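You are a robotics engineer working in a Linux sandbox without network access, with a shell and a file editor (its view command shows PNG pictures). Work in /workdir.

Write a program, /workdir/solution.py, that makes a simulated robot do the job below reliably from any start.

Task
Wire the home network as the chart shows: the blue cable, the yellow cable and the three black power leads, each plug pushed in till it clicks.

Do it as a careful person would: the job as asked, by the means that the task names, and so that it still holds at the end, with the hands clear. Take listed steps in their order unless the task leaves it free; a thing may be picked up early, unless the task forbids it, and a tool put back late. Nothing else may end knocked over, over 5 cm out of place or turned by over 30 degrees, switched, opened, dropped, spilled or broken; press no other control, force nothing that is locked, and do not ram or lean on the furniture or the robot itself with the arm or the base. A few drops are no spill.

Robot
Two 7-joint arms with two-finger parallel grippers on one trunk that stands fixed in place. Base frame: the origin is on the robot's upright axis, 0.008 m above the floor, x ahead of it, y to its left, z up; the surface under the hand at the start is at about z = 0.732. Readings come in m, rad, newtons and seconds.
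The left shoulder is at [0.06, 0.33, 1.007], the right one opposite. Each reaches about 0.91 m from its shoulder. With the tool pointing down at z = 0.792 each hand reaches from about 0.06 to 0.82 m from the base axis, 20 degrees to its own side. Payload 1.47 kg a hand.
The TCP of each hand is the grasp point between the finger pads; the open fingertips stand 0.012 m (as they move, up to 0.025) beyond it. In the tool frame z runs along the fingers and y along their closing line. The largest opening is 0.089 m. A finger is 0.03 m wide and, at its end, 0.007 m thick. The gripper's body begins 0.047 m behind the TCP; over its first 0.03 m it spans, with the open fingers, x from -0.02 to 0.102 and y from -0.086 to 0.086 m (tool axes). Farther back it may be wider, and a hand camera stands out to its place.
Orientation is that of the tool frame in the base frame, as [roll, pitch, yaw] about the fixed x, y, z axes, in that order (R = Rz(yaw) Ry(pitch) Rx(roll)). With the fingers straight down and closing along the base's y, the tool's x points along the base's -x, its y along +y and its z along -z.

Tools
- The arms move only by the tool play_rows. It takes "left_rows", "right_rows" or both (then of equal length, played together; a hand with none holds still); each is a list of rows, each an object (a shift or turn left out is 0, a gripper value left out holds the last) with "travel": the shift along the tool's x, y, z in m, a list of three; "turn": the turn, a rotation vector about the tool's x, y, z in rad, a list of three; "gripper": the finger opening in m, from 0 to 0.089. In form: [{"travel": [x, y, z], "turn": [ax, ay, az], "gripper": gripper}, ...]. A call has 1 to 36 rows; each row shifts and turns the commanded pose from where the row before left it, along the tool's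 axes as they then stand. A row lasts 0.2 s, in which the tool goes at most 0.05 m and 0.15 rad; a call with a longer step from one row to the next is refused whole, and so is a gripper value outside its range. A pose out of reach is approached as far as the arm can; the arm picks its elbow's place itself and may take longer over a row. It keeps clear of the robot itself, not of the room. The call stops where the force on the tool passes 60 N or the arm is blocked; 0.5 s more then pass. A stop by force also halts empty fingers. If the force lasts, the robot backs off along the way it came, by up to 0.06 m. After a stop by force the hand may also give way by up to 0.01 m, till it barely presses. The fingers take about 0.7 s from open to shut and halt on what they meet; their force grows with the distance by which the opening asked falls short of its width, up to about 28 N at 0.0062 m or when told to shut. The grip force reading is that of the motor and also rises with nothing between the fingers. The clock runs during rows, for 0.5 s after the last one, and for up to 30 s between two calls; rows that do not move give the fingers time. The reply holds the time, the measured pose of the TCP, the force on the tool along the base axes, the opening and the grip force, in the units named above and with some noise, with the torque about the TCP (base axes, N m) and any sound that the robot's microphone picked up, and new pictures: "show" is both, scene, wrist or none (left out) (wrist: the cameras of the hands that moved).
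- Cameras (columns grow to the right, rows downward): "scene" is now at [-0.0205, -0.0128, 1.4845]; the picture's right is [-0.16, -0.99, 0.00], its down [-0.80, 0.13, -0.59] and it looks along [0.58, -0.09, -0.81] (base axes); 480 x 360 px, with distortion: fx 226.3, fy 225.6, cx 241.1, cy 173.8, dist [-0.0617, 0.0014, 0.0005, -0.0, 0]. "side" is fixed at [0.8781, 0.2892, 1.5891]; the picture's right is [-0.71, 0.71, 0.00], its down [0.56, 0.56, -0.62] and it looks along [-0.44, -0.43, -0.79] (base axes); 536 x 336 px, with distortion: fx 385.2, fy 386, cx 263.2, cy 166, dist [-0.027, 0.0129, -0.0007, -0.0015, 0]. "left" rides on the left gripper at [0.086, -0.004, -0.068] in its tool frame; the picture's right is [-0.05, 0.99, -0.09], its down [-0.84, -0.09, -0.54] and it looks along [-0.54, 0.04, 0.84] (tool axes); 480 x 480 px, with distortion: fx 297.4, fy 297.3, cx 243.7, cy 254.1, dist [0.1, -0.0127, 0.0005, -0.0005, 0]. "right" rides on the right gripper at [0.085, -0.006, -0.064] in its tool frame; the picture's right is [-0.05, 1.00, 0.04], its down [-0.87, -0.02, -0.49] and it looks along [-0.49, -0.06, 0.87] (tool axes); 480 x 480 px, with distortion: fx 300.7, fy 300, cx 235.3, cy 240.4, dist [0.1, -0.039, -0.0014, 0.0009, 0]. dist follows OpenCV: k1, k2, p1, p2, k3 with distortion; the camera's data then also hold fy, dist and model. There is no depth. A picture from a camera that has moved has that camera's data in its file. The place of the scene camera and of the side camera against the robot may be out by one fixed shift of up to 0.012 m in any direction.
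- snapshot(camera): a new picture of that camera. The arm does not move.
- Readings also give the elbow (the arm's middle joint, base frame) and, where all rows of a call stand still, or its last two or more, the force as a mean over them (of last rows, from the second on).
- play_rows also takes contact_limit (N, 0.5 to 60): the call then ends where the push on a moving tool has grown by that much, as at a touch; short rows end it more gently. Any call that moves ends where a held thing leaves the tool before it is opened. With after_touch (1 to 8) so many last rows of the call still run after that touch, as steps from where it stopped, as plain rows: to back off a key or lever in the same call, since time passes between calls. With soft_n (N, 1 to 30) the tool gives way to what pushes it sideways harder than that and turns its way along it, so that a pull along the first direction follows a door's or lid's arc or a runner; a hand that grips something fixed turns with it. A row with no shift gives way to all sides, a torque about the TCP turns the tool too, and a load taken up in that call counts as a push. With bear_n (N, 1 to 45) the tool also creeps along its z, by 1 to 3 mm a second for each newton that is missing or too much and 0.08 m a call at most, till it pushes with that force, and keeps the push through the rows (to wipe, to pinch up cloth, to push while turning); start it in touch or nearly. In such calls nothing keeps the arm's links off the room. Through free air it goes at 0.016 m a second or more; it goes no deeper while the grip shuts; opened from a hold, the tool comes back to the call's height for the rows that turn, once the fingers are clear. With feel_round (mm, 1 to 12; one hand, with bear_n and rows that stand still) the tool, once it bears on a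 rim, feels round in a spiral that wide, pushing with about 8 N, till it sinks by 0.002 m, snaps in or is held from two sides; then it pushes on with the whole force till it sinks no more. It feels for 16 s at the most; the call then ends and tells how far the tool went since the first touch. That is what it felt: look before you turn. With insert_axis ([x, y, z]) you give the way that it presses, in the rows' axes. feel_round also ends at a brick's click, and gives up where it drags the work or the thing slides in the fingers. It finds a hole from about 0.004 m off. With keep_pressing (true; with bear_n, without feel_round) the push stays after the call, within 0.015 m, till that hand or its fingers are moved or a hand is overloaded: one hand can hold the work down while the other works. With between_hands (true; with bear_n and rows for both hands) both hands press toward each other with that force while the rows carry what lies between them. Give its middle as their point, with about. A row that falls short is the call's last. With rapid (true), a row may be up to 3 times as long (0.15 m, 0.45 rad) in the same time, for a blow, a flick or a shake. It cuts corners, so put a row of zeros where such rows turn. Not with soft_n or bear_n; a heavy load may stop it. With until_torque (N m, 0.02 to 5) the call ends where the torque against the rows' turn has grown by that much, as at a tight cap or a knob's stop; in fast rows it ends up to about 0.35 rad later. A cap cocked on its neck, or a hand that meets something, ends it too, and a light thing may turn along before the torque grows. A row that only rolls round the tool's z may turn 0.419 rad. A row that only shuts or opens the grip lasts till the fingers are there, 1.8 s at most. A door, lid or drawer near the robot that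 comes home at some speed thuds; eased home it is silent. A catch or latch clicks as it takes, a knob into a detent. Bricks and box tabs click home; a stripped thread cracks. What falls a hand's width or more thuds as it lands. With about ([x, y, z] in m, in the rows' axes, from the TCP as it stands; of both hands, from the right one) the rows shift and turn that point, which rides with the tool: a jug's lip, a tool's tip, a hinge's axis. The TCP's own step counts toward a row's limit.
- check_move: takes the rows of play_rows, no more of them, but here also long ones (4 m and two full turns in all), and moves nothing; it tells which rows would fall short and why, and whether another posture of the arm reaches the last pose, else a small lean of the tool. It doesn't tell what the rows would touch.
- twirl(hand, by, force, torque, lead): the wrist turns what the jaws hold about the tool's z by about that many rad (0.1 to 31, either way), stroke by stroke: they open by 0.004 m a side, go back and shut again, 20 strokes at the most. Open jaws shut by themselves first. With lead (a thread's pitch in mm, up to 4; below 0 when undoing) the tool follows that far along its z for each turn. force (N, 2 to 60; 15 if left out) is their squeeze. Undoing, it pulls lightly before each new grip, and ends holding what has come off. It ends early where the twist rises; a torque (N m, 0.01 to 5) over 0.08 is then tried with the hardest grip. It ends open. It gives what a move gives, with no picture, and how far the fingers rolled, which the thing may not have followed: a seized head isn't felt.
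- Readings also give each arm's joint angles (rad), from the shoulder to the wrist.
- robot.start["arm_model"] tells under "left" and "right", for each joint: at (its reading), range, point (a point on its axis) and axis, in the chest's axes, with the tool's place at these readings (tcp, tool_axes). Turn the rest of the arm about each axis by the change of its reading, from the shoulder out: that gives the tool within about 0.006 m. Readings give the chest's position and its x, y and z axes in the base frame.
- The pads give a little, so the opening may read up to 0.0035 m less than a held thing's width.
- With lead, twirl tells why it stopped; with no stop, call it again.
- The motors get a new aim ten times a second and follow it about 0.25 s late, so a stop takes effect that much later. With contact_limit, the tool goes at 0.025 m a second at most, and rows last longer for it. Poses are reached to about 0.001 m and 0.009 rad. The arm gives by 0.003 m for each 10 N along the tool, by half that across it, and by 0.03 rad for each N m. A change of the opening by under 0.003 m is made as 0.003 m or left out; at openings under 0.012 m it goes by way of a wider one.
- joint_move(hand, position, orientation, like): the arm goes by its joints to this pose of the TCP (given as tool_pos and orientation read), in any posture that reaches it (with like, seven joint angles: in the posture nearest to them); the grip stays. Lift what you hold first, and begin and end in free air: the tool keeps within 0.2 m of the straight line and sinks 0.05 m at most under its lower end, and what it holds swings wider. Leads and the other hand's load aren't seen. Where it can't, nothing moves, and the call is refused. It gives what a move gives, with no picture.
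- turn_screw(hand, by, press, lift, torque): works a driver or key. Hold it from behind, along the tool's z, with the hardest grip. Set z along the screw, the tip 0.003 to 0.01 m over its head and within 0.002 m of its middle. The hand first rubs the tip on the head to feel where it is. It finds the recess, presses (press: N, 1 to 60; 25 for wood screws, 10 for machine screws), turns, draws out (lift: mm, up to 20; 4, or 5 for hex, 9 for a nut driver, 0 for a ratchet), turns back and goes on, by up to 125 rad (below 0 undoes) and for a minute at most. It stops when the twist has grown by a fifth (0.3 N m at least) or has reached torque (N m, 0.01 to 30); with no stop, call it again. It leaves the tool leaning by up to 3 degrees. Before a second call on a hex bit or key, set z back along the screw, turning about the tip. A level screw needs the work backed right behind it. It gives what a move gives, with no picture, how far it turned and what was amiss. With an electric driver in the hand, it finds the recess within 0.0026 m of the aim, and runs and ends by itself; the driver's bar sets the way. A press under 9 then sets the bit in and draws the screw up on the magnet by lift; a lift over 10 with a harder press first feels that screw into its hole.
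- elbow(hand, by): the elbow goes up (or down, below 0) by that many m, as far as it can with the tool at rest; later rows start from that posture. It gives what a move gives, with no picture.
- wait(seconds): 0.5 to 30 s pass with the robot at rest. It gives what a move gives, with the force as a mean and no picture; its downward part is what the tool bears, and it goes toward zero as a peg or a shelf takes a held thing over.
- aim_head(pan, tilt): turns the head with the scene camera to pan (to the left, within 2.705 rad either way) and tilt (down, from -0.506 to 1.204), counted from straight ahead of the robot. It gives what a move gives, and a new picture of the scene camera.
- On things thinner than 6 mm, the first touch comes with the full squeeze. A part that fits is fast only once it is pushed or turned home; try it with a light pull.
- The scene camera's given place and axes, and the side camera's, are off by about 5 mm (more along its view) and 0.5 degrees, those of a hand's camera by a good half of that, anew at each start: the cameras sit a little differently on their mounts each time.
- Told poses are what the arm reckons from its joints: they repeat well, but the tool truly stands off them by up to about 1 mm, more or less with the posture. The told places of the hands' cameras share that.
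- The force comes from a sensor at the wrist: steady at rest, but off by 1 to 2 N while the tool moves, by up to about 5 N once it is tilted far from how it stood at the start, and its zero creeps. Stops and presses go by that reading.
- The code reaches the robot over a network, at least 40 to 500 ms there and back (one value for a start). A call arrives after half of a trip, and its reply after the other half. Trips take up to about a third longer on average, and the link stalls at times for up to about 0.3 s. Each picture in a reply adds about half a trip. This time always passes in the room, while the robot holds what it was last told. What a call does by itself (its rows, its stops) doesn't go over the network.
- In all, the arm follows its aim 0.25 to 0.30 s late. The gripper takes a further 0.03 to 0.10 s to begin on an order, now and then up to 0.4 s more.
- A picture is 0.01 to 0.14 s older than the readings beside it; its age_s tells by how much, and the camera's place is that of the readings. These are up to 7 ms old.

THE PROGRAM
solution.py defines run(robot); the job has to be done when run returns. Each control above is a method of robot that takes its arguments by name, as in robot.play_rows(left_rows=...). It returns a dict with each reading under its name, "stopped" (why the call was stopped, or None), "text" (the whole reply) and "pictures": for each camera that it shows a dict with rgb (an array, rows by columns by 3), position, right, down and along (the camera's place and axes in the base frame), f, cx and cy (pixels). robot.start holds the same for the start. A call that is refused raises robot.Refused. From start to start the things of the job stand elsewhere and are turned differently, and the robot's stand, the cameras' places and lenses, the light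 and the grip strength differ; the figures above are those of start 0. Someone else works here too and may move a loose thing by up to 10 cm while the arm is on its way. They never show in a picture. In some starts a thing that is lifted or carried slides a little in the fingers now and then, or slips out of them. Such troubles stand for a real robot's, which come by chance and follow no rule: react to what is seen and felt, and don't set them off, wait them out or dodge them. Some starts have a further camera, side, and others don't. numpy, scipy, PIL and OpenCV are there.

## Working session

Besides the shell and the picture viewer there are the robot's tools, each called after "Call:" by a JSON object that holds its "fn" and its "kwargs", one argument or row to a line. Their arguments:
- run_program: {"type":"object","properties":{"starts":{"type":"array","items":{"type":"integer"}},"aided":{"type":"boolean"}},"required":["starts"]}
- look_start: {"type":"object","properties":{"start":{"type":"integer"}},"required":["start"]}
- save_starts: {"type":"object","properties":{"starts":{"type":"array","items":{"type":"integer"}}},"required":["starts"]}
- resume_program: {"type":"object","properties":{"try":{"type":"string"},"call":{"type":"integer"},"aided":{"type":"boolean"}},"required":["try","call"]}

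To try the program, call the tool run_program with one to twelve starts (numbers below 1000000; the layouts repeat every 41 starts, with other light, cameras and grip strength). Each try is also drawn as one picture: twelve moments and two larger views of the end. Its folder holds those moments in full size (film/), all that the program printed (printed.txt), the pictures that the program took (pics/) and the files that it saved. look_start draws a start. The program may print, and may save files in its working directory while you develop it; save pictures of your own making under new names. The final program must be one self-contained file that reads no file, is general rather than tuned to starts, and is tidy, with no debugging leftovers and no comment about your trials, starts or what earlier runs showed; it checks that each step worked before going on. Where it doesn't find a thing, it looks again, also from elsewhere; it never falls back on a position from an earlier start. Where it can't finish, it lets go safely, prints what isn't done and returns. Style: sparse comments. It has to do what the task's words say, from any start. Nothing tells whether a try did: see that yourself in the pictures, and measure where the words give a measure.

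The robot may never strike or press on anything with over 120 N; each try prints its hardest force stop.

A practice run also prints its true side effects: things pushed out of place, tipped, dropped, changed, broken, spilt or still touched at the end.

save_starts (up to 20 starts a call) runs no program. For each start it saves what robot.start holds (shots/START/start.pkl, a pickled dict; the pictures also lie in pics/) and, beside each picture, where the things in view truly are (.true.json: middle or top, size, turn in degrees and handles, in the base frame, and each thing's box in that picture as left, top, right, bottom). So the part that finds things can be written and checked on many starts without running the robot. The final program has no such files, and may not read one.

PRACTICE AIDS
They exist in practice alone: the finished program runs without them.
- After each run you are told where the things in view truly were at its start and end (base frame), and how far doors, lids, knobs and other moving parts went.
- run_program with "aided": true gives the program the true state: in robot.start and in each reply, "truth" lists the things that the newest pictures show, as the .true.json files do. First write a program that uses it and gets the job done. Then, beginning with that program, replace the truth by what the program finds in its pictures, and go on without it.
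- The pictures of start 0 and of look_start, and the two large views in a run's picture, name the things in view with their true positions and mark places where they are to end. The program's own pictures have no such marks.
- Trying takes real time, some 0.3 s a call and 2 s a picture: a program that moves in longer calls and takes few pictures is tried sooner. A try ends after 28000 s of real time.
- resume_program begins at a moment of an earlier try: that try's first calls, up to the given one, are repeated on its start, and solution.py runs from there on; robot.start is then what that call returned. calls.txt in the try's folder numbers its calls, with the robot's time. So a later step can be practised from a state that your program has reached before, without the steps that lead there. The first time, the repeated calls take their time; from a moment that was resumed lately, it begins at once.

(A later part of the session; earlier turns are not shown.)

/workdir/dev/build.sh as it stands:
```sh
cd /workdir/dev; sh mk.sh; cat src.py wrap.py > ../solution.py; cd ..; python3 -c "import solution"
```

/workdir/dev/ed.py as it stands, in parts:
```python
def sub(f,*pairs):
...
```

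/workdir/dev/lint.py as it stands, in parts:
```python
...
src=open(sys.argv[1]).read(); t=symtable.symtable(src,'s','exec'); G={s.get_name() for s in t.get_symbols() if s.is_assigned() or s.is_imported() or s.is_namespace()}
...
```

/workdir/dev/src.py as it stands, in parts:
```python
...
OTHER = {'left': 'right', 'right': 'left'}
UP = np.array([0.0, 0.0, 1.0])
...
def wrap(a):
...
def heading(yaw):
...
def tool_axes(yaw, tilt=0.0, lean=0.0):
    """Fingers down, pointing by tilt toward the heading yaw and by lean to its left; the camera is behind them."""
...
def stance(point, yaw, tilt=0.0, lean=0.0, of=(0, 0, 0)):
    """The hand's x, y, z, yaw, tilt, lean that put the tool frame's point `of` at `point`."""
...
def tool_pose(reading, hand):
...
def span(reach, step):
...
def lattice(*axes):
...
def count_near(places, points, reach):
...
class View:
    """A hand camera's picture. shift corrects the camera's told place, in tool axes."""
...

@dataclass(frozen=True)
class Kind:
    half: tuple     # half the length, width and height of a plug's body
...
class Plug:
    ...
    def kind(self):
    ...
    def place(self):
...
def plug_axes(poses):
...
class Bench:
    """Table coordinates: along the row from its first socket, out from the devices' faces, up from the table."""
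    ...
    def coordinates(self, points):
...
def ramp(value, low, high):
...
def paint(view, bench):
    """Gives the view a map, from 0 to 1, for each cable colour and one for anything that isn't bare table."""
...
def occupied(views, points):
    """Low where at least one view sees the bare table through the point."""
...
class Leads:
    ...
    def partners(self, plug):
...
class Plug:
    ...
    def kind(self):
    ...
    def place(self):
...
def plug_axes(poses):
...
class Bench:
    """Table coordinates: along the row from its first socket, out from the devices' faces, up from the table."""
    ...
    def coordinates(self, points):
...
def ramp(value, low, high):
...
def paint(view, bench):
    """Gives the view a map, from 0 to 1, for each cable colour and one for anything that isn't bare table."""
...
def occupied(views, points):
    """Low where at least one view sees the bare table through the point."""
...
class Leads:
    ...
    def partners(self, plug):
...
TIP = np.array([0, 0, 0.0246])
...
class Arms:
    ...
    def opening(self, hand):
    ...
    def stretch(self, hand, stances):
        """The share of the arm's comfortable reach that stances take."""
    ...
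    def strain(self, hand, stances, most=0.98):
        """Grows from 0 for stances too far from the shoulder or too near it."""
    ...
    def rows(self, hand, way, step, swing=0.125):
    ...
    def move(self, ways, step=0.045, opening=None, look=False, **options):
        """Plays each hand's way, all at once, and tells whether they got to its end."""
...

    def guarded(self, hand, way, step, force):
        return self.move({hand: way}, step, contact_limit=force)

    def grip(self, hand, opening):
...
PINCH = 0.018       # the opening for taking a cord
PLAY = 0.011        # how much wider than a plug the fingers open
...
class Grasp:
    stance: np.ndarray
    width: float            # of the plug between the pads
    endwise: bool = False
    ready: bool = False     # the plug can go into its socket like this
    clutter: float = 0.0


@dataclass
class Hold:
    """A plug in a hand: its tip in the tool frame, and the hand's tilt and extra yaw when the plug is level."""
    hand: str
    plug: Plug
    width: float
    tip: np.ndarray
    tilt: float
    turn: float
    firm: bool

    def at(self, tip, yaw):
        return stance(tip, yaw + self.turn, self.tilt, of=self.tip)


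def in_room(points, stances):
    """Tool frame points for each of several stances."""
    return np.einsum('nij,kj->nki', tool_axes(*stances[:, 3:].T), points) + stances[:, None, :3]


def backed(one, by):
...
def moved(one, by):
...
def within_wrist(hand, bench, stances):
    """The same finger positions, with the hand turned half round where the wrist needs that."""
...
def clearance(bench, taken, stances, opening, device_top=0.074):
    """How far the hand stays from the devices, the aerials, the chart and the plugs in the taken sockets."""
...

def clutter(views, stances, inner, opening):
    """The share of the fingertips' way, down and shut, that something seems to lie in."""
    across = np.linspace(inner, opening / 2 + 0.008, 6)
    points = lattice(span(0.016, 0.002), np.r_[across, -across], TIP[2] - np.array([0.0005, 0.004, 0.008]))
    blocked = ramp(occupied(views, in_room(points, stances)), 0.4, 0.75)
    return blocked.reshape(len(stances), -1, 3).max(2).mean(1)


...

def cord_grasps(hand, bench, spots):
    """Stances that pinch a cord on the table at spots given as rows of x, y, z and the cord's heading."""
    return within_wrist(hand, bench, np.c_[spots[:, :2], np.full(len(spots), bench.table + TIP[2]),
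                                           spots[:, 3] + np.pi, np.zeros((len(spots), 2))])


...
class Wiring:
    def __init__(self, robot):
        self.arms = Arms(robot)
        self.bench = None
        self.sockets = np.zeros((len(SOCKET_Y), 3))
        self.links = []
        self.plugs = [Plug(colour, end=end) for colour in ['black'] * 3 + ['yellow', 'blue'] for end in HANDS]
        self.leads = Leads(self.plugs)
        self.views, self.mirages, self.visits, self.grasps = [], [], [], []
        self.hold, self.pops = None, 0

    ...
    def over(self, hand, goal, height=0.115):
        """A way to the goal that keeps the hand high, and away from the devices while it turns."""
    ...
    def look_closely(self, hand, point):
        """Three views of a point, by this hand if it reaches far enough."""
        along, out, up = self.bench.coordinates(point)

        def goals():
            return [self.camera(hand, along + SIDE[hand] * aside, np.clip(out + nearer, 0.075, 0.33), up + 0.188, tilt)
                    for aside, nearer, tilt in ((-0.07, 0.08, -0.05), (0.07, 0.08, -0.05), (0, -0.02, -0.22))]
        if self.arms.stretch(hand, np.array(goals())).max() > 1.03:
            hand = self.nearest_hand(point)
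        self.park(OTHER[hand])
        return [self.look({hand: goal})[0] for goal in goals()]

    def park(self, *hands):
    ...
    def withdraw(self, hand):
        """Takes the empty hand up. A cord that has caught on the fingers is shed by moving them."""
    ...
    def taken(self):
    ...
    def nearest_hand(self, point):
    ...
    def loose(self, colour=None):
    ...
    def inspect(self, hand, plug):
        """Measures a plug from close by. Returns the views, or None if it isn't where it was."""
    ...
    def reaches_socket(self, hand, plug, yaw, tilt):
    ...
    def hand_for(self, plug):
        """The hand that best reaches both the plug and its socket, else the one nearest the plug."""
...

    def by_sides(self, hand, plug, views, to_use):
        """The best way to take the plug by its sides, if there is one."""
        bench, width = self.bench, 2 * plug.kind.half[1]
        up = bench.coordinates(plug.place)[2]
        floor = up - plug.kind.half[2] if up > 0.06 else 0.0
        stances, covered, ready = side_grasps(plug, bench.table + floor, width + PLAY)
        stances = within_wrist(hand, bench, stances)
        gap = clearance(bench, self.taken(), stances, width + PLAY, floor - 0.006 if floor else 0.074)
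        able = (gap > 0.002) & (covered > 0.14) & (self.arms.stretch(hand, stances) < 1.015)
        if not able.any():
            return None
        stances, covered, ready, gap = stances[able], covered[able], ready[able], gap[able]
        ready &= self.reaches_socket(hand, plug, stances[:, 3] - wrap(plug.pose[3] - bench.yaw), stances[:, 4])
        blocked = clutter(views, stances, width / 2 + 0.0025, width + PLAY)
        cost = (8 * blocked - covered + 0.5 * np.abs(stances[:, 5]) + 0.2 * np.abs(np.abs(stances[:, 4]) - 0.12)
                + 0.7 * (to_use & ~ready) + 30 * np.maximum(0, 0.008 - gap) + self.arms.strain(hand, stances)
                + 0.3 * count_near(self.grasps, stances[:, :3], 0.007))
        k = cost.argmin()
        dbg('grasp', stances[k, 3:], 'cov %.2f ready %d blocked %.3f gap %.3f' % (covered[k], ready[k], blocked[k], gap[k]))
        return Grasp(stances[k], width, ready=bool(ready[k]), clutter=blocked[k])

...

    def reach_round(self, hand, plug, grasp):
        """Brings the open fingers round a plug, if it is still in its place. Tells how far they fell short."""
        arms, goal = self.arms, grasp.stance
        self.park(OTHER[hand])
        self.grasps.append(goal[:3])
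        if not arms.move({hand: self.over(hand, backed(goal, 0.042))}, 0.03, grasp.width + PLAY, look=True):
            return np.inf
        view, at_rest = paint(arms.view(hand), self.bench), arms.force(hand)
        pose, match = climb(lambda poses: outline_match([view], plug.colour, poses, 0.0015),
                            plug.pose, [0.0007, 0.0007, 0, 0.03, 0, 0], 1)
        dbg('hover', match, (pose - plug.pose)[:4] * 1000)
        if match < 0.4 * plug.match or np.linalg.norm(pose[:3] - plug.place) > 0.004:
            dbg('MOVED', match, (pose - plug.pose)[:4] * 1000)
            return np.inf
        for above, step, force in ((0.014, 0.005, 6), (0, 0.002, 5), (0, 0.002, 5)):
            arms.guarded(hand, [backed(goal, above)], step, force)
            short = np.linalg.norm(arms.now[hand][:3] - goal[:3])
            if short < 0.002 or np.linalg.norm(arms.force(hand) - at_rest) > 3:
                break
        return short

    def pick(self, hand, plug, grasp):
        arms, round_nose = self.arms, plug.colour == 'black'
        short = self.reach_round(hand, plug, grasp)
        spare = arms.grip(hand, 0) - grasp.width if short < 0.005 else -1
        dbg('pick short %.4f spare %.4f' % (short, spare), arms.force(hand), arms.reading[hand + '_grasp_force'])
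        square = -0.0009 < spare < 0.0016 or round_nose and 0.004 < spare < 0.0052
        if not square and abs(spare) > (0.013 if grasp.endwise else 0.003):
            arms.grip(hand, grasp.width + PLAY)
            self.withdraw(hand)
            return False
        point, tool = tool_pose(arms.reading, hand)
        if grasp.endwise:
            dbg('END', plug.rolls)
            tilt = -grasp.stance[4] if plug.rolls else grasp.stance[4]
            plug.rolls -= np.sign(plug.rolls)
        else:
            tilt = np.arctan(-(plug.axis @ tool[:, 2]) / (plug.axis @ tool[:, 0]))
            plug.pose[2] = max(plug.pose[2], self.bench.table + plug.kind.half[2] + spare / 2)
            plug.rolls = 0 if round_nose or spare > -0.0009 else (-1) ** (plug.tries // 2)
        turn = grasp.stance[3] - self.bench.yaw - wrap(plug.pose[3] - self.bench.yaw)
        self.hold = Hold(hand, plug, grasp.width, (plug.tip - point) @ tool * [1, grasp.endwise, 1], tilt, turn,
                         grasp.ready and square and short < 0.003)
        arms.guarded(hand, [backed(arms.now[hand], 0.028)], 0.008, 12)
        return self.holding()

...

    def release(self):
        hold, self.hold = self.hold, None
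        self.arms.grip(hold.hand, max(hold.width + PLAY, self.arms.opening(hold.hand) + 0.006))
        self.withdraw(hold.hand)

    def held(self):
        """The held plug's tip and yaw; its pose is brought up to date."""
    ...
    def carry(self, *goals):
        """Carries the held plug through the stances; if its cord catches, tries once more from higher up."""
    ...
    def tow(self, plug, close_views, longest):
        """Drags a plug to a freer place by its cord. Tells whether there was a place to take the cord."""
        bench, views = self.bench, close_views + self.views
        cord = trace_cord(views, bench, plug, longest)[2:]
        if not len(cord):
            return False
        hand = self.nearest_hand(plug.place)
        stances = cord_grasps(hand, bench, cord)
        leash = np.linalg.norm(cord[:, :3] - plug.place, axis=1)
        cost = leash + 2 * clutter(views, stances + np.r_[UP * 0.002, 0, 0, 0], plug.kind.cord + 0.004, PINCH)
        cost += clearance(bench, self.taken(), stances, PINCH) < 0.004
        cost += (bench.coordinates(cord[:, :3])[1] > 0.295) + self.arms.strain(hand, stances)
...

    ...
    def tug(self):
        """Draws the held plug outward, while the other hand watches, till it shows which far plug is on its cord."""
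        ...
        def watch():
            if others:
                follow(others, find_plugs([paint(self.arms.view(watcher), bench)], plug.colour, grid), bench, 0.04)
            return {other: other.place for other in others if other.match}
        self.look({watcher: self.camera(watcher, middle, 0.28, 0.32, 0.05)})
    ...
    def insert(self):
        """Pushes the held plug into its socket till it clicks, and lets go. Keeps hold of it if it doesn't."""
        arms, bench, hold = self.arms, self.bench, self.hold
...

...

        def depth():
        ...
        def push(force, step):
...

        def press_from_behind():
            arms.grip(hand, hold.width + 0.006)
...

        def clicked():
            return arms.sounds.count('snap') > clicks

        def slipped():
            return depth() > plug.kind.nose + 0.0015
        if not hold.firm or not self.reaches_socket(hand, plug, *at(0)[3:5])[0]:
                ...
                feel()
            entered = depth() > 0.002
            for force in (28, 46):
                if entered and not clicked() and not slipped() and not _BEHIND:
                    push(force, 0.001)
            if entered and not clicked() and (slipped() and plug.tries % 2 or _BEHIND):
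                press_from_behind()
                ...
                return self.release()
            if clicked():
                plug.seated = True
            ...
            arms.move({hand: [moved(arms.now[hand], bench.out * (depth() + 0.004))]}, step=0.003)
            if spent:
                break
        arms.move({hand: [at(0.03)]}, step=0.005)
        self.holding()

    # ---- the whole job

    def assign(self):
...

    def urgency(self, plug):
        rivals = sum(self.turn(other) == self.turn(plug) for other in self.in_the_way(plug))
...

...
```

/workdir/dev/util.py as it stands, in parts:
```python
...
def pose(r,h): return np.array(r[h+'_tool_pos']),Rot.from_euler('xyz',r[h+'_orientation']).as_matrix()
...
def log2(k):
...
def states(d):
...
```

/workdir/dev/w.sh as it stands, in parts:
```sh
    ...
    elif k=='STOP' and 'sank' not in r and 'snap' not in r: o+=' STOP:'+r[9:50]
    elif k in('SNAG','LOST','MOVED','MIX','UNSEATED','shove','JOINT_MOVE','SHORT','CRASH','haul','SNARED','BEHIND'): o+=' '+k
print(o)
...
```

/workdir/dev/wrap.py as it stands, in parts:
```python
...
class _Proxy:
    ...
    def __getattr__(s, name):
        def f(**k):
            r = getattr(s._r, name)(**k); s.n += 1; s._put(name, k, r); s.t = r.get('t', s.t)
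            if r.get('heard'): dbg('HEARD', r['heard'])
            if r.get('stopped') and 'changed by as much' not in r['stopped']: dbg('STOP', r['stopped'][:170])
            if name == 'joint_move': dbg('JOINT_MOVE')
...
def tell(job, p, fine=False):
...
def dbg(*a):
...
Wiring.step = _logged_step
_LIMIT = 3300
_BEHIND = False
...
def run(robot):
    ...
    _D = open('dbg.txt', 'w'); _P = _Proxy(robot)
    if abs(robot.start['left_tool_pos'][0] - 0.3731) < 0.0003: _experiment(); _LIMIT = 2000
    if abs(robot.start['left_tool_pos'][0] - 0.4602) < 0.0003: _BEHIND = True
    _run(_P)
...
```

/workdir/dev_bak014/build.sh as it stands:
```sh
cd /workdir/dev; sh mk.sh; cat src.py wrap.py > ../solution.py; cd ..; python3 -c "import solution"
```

```bash
cd /workdir/dev && cat > e1.py <<'E'
from ed import sub
sub('p5_arms.py',
("""    def guarded(self""",'''    def reaches(self, hand, way):
        return 'fall short' not in self.robot.check_move(**{hand + '_rows': self.rows(hand, way, 0.15, 0.4)})['text']

    def guarded(self'''))
sub('p6_plan.py',
(("    endwise: bool = False","@dataclass\nclass Hold"),'''    endwise: bool
    ready: bool             # the plug can go into its socket like this
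    clutter: float
    cost: float


'''),
("the hand's tilt and extra yaw when","the hand's extra yaw, tilt and lean when"),
(("    width: float\n    tip: np.ndarray","def in_room"),'''    grasp: Grasp
    tip: np.ndarray
    turn: float
    tilt: float
    lean: float
    firm: bool

    def at(self, tip, yaw):
        return stance(tip, yaw + self.turn, self.tilt, self.lean, of=self.tip)


'''),
(("def clutter(","def cord_grasps("),'''def clutter(views, stances, opening, plug=None):
    """The share of the fingertips' way down that something other than the plug seems to lie in."""
    across = opening / 2 + np.linspace(-0.003, 0.008, 6)
    points = in_room(lattice(span(0.016, 0.002), np.r_[across, -across], TIP[2] - [0.0005, 0.004, 0.008]), stances)
    blocked = ramp(occupied(views, points), 0.4, 0.75)
    if plug:
        blocked *= np.abs((points - plug.place) @ heading(plug.pose[3] + np.pi / 2)) > plug.kind.half[1]
    return blocked.reshape(len(stances), -1, 3).max(2).mean(1)


# Each way of taking a plug gives the width held, the stances, which of them leave the plug's end free, and costs.

def by_sides(plug, floor):
    half, axes = np.array(plug.kind.half), plug_axes(np.r_[plug.pose[:5], 0])
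    shift, tilt, lean, lift = lattice([-0.007, -0.011, -0.016, -0.02, 0, 0.007, 0.013, 0.019],
                                      [0.12, 0.04, 0.25, 0.4, -0.2, -0.4], span(0.2, 0.1), [0.0015, 0.0055]).T
    tool = tool_axes(plug.pose[3], tilt, lean)
    down = tool_axes(plug.pose[3], 0 * tilt, lean)[:, :, 2]
    tips = plug.place + shift[:, None] * axes[:, 0]
    lowest = tips[:, 2] - 0.0145 * np.abs(tool[:, 2, 0]) - (half[1] + PLAY / 2 + 0.007) * np.abs(tool[:, 2, 1])
    tips = tips + down * np.minimum((lowest - floor - lift) / -down[:, 2], half[2] + 0.002)[:, None]
    side = plug.place + lattice(np.linspace(-1, 1, 15), [0], np.linspace(-0.93, 0.93, 12)) * half @ axes.T
    x, _, z = np.einsum('nki,nij->jnk', side - tips[:, None], tool)
    covered = ((np.abs(x) < 0.015) & (z < -0.0005)).mean(1)
    level = tilt - plug.pose[4]
    ready = (shift < -0.005) & (level > 0) & (level < 0.48) & (np.abs(lean) < 0.15) & (covered > 0.3)
    cost = np.where(covered > 0.14, 0.5 * np.abs(lean) + 0.2 * np.abs(np.abs(tilt) - 0.12) - covered, np.inf)
    return 2 * half[1], stance(tips, plug.pose[3], tilt, lean, of=TIP), ready, cost


def by_ends(plug, floor):
    """Just above the nose and the strain relief: for a plug beside the plank, or to roll one over."""
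    slants = [(0.55, 0)] if plug.rolls else [(0.35, 0.009), (0.32, 0.011), (0.29, 0.013), (0.27, 0.015)]
    tilt, shift = np.repeat(slants, 2, 0).T
    turn = np.resize([1, -1], len(tilt)) * np.copysign(np.pi / 2, plug.rolls)
    middle = np.r_[plug.place[:2], max(plug.place[2], floor + plug.kind.half[2 - plug.rolls % 2])]
    of = TIP + [0, 0, 0.0038 if plug.colour == 'black' else 0.0066] - np.outer(shift, [1, 0, 0])
    cost = np.array([-3, -2.5]) if plug.rolls else 0.2 + 0.03 * np.arange(len(tilt))
    return 2 * plug.kind.half[0], stance(middle, plug.pose[3] + turn, tilt, of=of), np.zeros(len(tilt), bool), cost


def by_relief(plug, floor):
    """So that the fingers bear on the body from behind: for a plug that slides in them when it is pushed."""
    tips = plug.place - plug.axis * (plug.kind.half[0] + 0.0165)
    tips[2] = max(tips[2] - 0.006, floor + 0.0018)
    return 2 * plug.kind.relief + 0.0006, stance(tips[None], plug.pose[3], 0.04, of=TIP), np.ones(1, bool), -1.2


'''))
sub('p7_job.py',
("self.hold, self.pops = None, 0","self.hold, self.pops, self.slips = None, 0, []"),
(("    def by_sides(","    def reach_round("),'''    def choose_grasp(self, hand, plug, views, to_use):
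        """The best way to take the plug that the arm reaches, if there is one."""
        arms, bench, grasps = self.arms, self.bench, []
        up = bench.coordinates(plug.place)[2]
        floor = up - plug.kind.half[2] if up > 0.06 else 0.0
        for way in [by_sides, by_ends] + [by_relief] * (to_use and self.slips.count(plug) + _BEHIND > 1):
            width, stances, ready, cost = way(plug, bench.table + floor)
            stances = within_wrist(hand, bench, stances)
            gap = clearance(bench, self.taken(), stances, width + PLAY, floor - 0.006 if floor else 0.074)
            ready &= self.reaches_socket(hand, plug, stances[:, 3] - wrap(plug.pose[3] - bench.yaw), stances[:, 4])
            blocked = clutter(views, stances, width + PLAY, plug)
            cost = (cost + 8 * blocked + 0.7 * (to_use & ~ready) + np.interp(gap, [-0.003, 0, 0.008], [0.85, 0.25, 0])
                    + arms.strain(hand, stances) + 0.3 * count_near(self.grasps, stances[:, :3], 0.007))
            able = (gap > (-0.003 if way is by_ends else 0.002)) & (arms.stretch(hand, stances) < 1.03)
            grasps += [Grasp(stances[k], width, way is by_ends, bool(ready[k]), blocked[k], cost[k])
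                       for k in np.flatnonzero(able & np.isfinite(cost))]
        while grasps:
            best = min(grasps, key=lambda grasp: grasp.cost)
            if arms.reaches(hand, self.over(hand, best.stance)):
                dbg('grasp', best.stance[3:], 'cost %.2f ready %d blocked %.3f width %.3f' % (best.cost, best.ready, best.clutter, best.width))
                return best
            dbg('UNREACHABLE', best.stance)
            wrists = in_room(np.array([[0, 0, -0.15]]), np.array([grasp.stance for grasp in [best] + grasps]))
            grasps = list(itertools.compress(grasps, np.linalg.norm(wrists[1:] - wrists[0], axis=1) > 0.025))
        return None

    def misses(self, plug):
        return count_near(self.visits, plug.place, 0.012)

    def fetch(self, plug, to_use):
        """Takes a plug in hand; where it can't be got at, shifts it instead. Tells whether it is held."""
        unsure, misses = len(self.leads.partners(plug)) > 1, self.misses(plug)
        hand = self.hand_for(plug) if to_use and not (unsure or misses or plug.rolls) else self.nearest_hand(plug.place)
        dbg('FETCH' if to_use else 'SHIFT', hand, tell(self, plug), 'socket', plug.socket, 'tries', plug.tries, 'unsure' * unsure)
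        views = self.inspect(hand, plug)
        if not views:
            return False
        self.park(OTHER[hand])
        grasp = self.choose_grasp(hand, plug, views, to_use)
        self.visits.append(plug.place)
        if not grasp or misses % 3 == (0 if grasp.clutter > 0.13 else 2):
            if self.tow(plug, views, 0.14 if grasp and misses < 2 else 0.3) or not grasp:
                return False
        if self.pick(hand, plug, grasp):
            self.visits.pop()
            if unsure and hand == plug.end:
                self.tug()
        return self.hold is not None

'''),
("""        self.park(OTHER[hand])
        self.grasps.append(goal[:3])""","""        self.grasps.append(goal[:3])"""),
(("        square = -0.0009","    def release("),'''        if not -0.003 < spare < (0.014 if grasp.endwise else 0.0055):
            arms.grip(hand, grasp.width + PLAY)
            self.withdraw(hand)
            return False
        square = -0.0009 < spare < 0.0016 or round_nose and spare > 0.004
        (point, tool), (yaw, tilt, lean) = tool_pose(arms.reading, hand), grasp.stance[3:]
        if not grasp.endwise:
            tilt = np.arctan(-(plug.axis @ tool[:, 2]) / (plug.axis @ tool[:, 0]))
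            plug.pose[2] = max(plug.pose[2], self.bench.table + plug.kind.half[2] + spare / 2 * (spare > 0.0016))
            plug.rolls = 0 if round_nose or square else (-1) ** (plug.tries // 2)
        elif plug.rolls:
            tilt, plug.rolls = -tilt, plug.rolls - np.sign(plug.rolls)
        if grasp.endwise: dbg('END', plug.rolls)  # dbg
        self.hold = Hold(hand, plug, grasp, (plug.tip - point) @ tool * [1, grasp.endwise, 1],
                         yaw - self.bench.yaw - wrap(plug.pose[3] - self.bench.yaw), tilt, lean,
                         grasp.ready and square and short < 0.004)
        arms.guarded(hand, [backed(arms.now[hand], 0.028)], 0.008, 12)
        return self.holding()

    def holding(self):
        if self.hold and self.arms.opening(self.hold.hand) < min(0.009, 0.75 * self.hold.grasp.width):
            dbg('LOST', self.arms.opening(self.hold.hand))
            self.release()
        return self.hold is not None

'''),
("max(hold.width + PLAY,","max(hold.grasp.width + PLAY,"),
("stances + np.r_[UP * 0.002, 0, 0, 0], plug.kind.cord + 0.004, PINCH)","stances + np.r_[UP * 0.002, 0, 0, 0], PINCH)"),
("and lets go. Keeps hold of it if it doesn't.","and lets go. Takes it back if it doesn't."),
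(("        def press_from_behind","        def clicked"),""),
("plug.kind.nose + 0.0015","plug.kind.nose + 0.002"),
(("            entered = depth()","            if clicked():"),'''            for force in (28, 46):
                if depth() > 0.002 and not clicked() and not slipped():
                    push(force, 0.001)
'''),
("""            if spent:
                break
        arms.move({hand: [at(0.03)]}, step=0.005)
        self.holding()
""","""            if spent:
                self.slips.append(plug)
                break
        arms.move({hand: [at(0.03)]}, step=0.005)
        if self.holding():
            self.carry(moved(hold.grasp.stance, UP * 0.04))
"""),
("""    def urgency(self""",'''    def beside(self, plug):
        """The plugs that may have been in the fingers' way, once a plug has been missed."""
        return [other for other in self.loose() if other is not plug and plug.match and other.match
                and other.shifts < 3 and self.misses(plug) and np.linalg.norm(other.place - plug.place) < 0.05]

    def urgency(self'''),
("""        if others:
            other = min(others, key=lambda one: one.shifts)
""","""        others = self.beside((others + [plug])[0]) + others
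        if others:
            other = min(others, key=lambda one: one.shifts)
"""))
sub('wrap.py',("_BEHIND = True","_BEHIND = 2; _LIMIT = 1600"),("_LIMIT = 2000","_LIMIT = 2200"),("_LIMIT = 3300","_LIMIT = 2400"),
("r = getattr(s._r, name)(**k); s.n += 1;","r = getattr(s._r, name)(**k)\n            if name == 'check_move': return r\n            s.n += 1;"))
sub('w.sh',("'BEHIND')","'UNREACHABLE')"))
E
python3 e1.py && sh build.sh && python3 lint.py src.py | grep -v -E 'unused|dbg|tell' | head; cat > t_grasp.py <<'E'
import sys,time; from util import *; import src; from src import *
src.dbg=print; src._BEHIND=2
d='/workdir/runs/'+sys.argv[1]; c=int(sys.argv[2]); L=log2(d); S=states(d); st=[s for s in S if s[0]<=c][-1]
class R:
    start=L[0][2]
    def check_move(s,**k): print(len(list(k.values())[0])); return {'text':''}
j=Wiring(R()); j.bench=Bench(st[1],st[2]); j.sockets=st[3]; j.arms.shift=st[5]; j.arms.now=st[7]
j.plugs=[Plug(**p) for p in st[8]]; p=j.plugs[int(sys.argv[3])]; p.socket=p.socket or 4
V=[paint(View(L[i][2],h,st[5][h]),j.bench) for i in range(c-2,c+1) for h in L[i][2]['pictures']]
j.look_closely=lambda *a:V; src.tell=lambda *a:''; j.inspect(V[0].hand,p)
t=time.time(); print(j.choose_grasp(V[0].hand,p,V,True), time.time()-t)
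p.rolls=1; print(j.choose_grasp(V[0].hand,p,V,True))
E
python3 t_grasp.py 015_start10 32 2 | cut -c1-200; python3 t_grasp.py 015_start40 206 9 | cut -c1-200
```

```text
undefined _BEHIND in choose_grasp
long [586, 816, 874, 1326]
inspect  raw 5.7 [-0.09 -0.06]
4
grasp [-0.19804939  0.27        0.        ] cost 1.74 ready 0 blocked 0.050 width 0.028
Grasp(stance=array([ 0.66729678,  0.14782399,  0.76147012, -0.19804939,  0.27      ,
        0.        ]), width=0.028, endwise=True, ready=False, clutter=np.float32(0.049632166), cost=np.float64(1.7405008654792213)) 0.07734990119934082
None
inspect  raw 4.0 [-0.    0.43]
5
grasp [-1.61954633  0.04        0.        ] cost -1.20 ready 1 blocked 0.000 width 0.009
Grasp(stance=array([ 0.33715628, -0.36736939,  0.77528032, -1.61954633,  0.04      ,
        0.        ]), width=0.0086, endwise=False, ready=True, clutter=np.float32(0.0), cost=np.float64(-1.2000000476837158)) 0.0747828483581543
3
grasp [-0.04875  0.55     0.     ] cost -1.82 ready 0 blocked 0.000 width 0.029
Grasp(stance=array([ 0.31930922, -0.39852043,  0.78299877, -0.04875   ,  0.55      ,
        0.        ]), width=0.029, endwise=True, ready=False, clutter=np.float32(0.0), cost=np.float64(-1.8235233803711322))
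```

```bash
cd /workdir/dev && grep -E 'BEHIND|before' ../runs/015_start0/dbg.txt | awk '{print substr($5,1,6)}' | paste -sd' ' | cut -c1-700
```

```text
a1(378 0.0073 a1(377 0.0 a1(378 0.0077 a2(473 0.0077 a4(284 0.0079 a0(0,3 0.0084 l6(60, 0.0073 l7(149 0.0073 u9(616 0.0073 u8(239 0.0079 u8(239 0.0073 u8(238 0.0073
```

```bash
cd /workdir/dev && sed -i 's/return 2 \* plug.kind.relief + 0.0006, stance/return 0.0075, stance/' p6_plan.py && sh build.sh && cat > s.sh <<'E'
#!/bin/sh
# s.sh run starts... : only the steps that were not plain
r=$1; shift
for s in "$@"; do echo "== $s"; ./w.sh ${r}_start$s | sed 's/ JOINT_MOVE//g; s/ERR [-0-9. ]* t9[01] //' | grep -v -E '^c[0-9]+ F . [a-z0-9(),!-]*>[0-9]+ g1/[.0-9]* (PAIRS1 )?(p14:[-0-9.]* )(F:[0-9.]* )?(p28:[0-9.]* )?OK$' | grep -v -E '^c[0-9]+ [SF] . [a-z0-9(),!-]*>[0-9]+ g0/[.0-9]* (END )?(PAIRS1 )?lay\([^)]*\)$' | cut -c1-190 | tail -n +2; done
E
chmod +x s.sh
```

```text
(no output)
```

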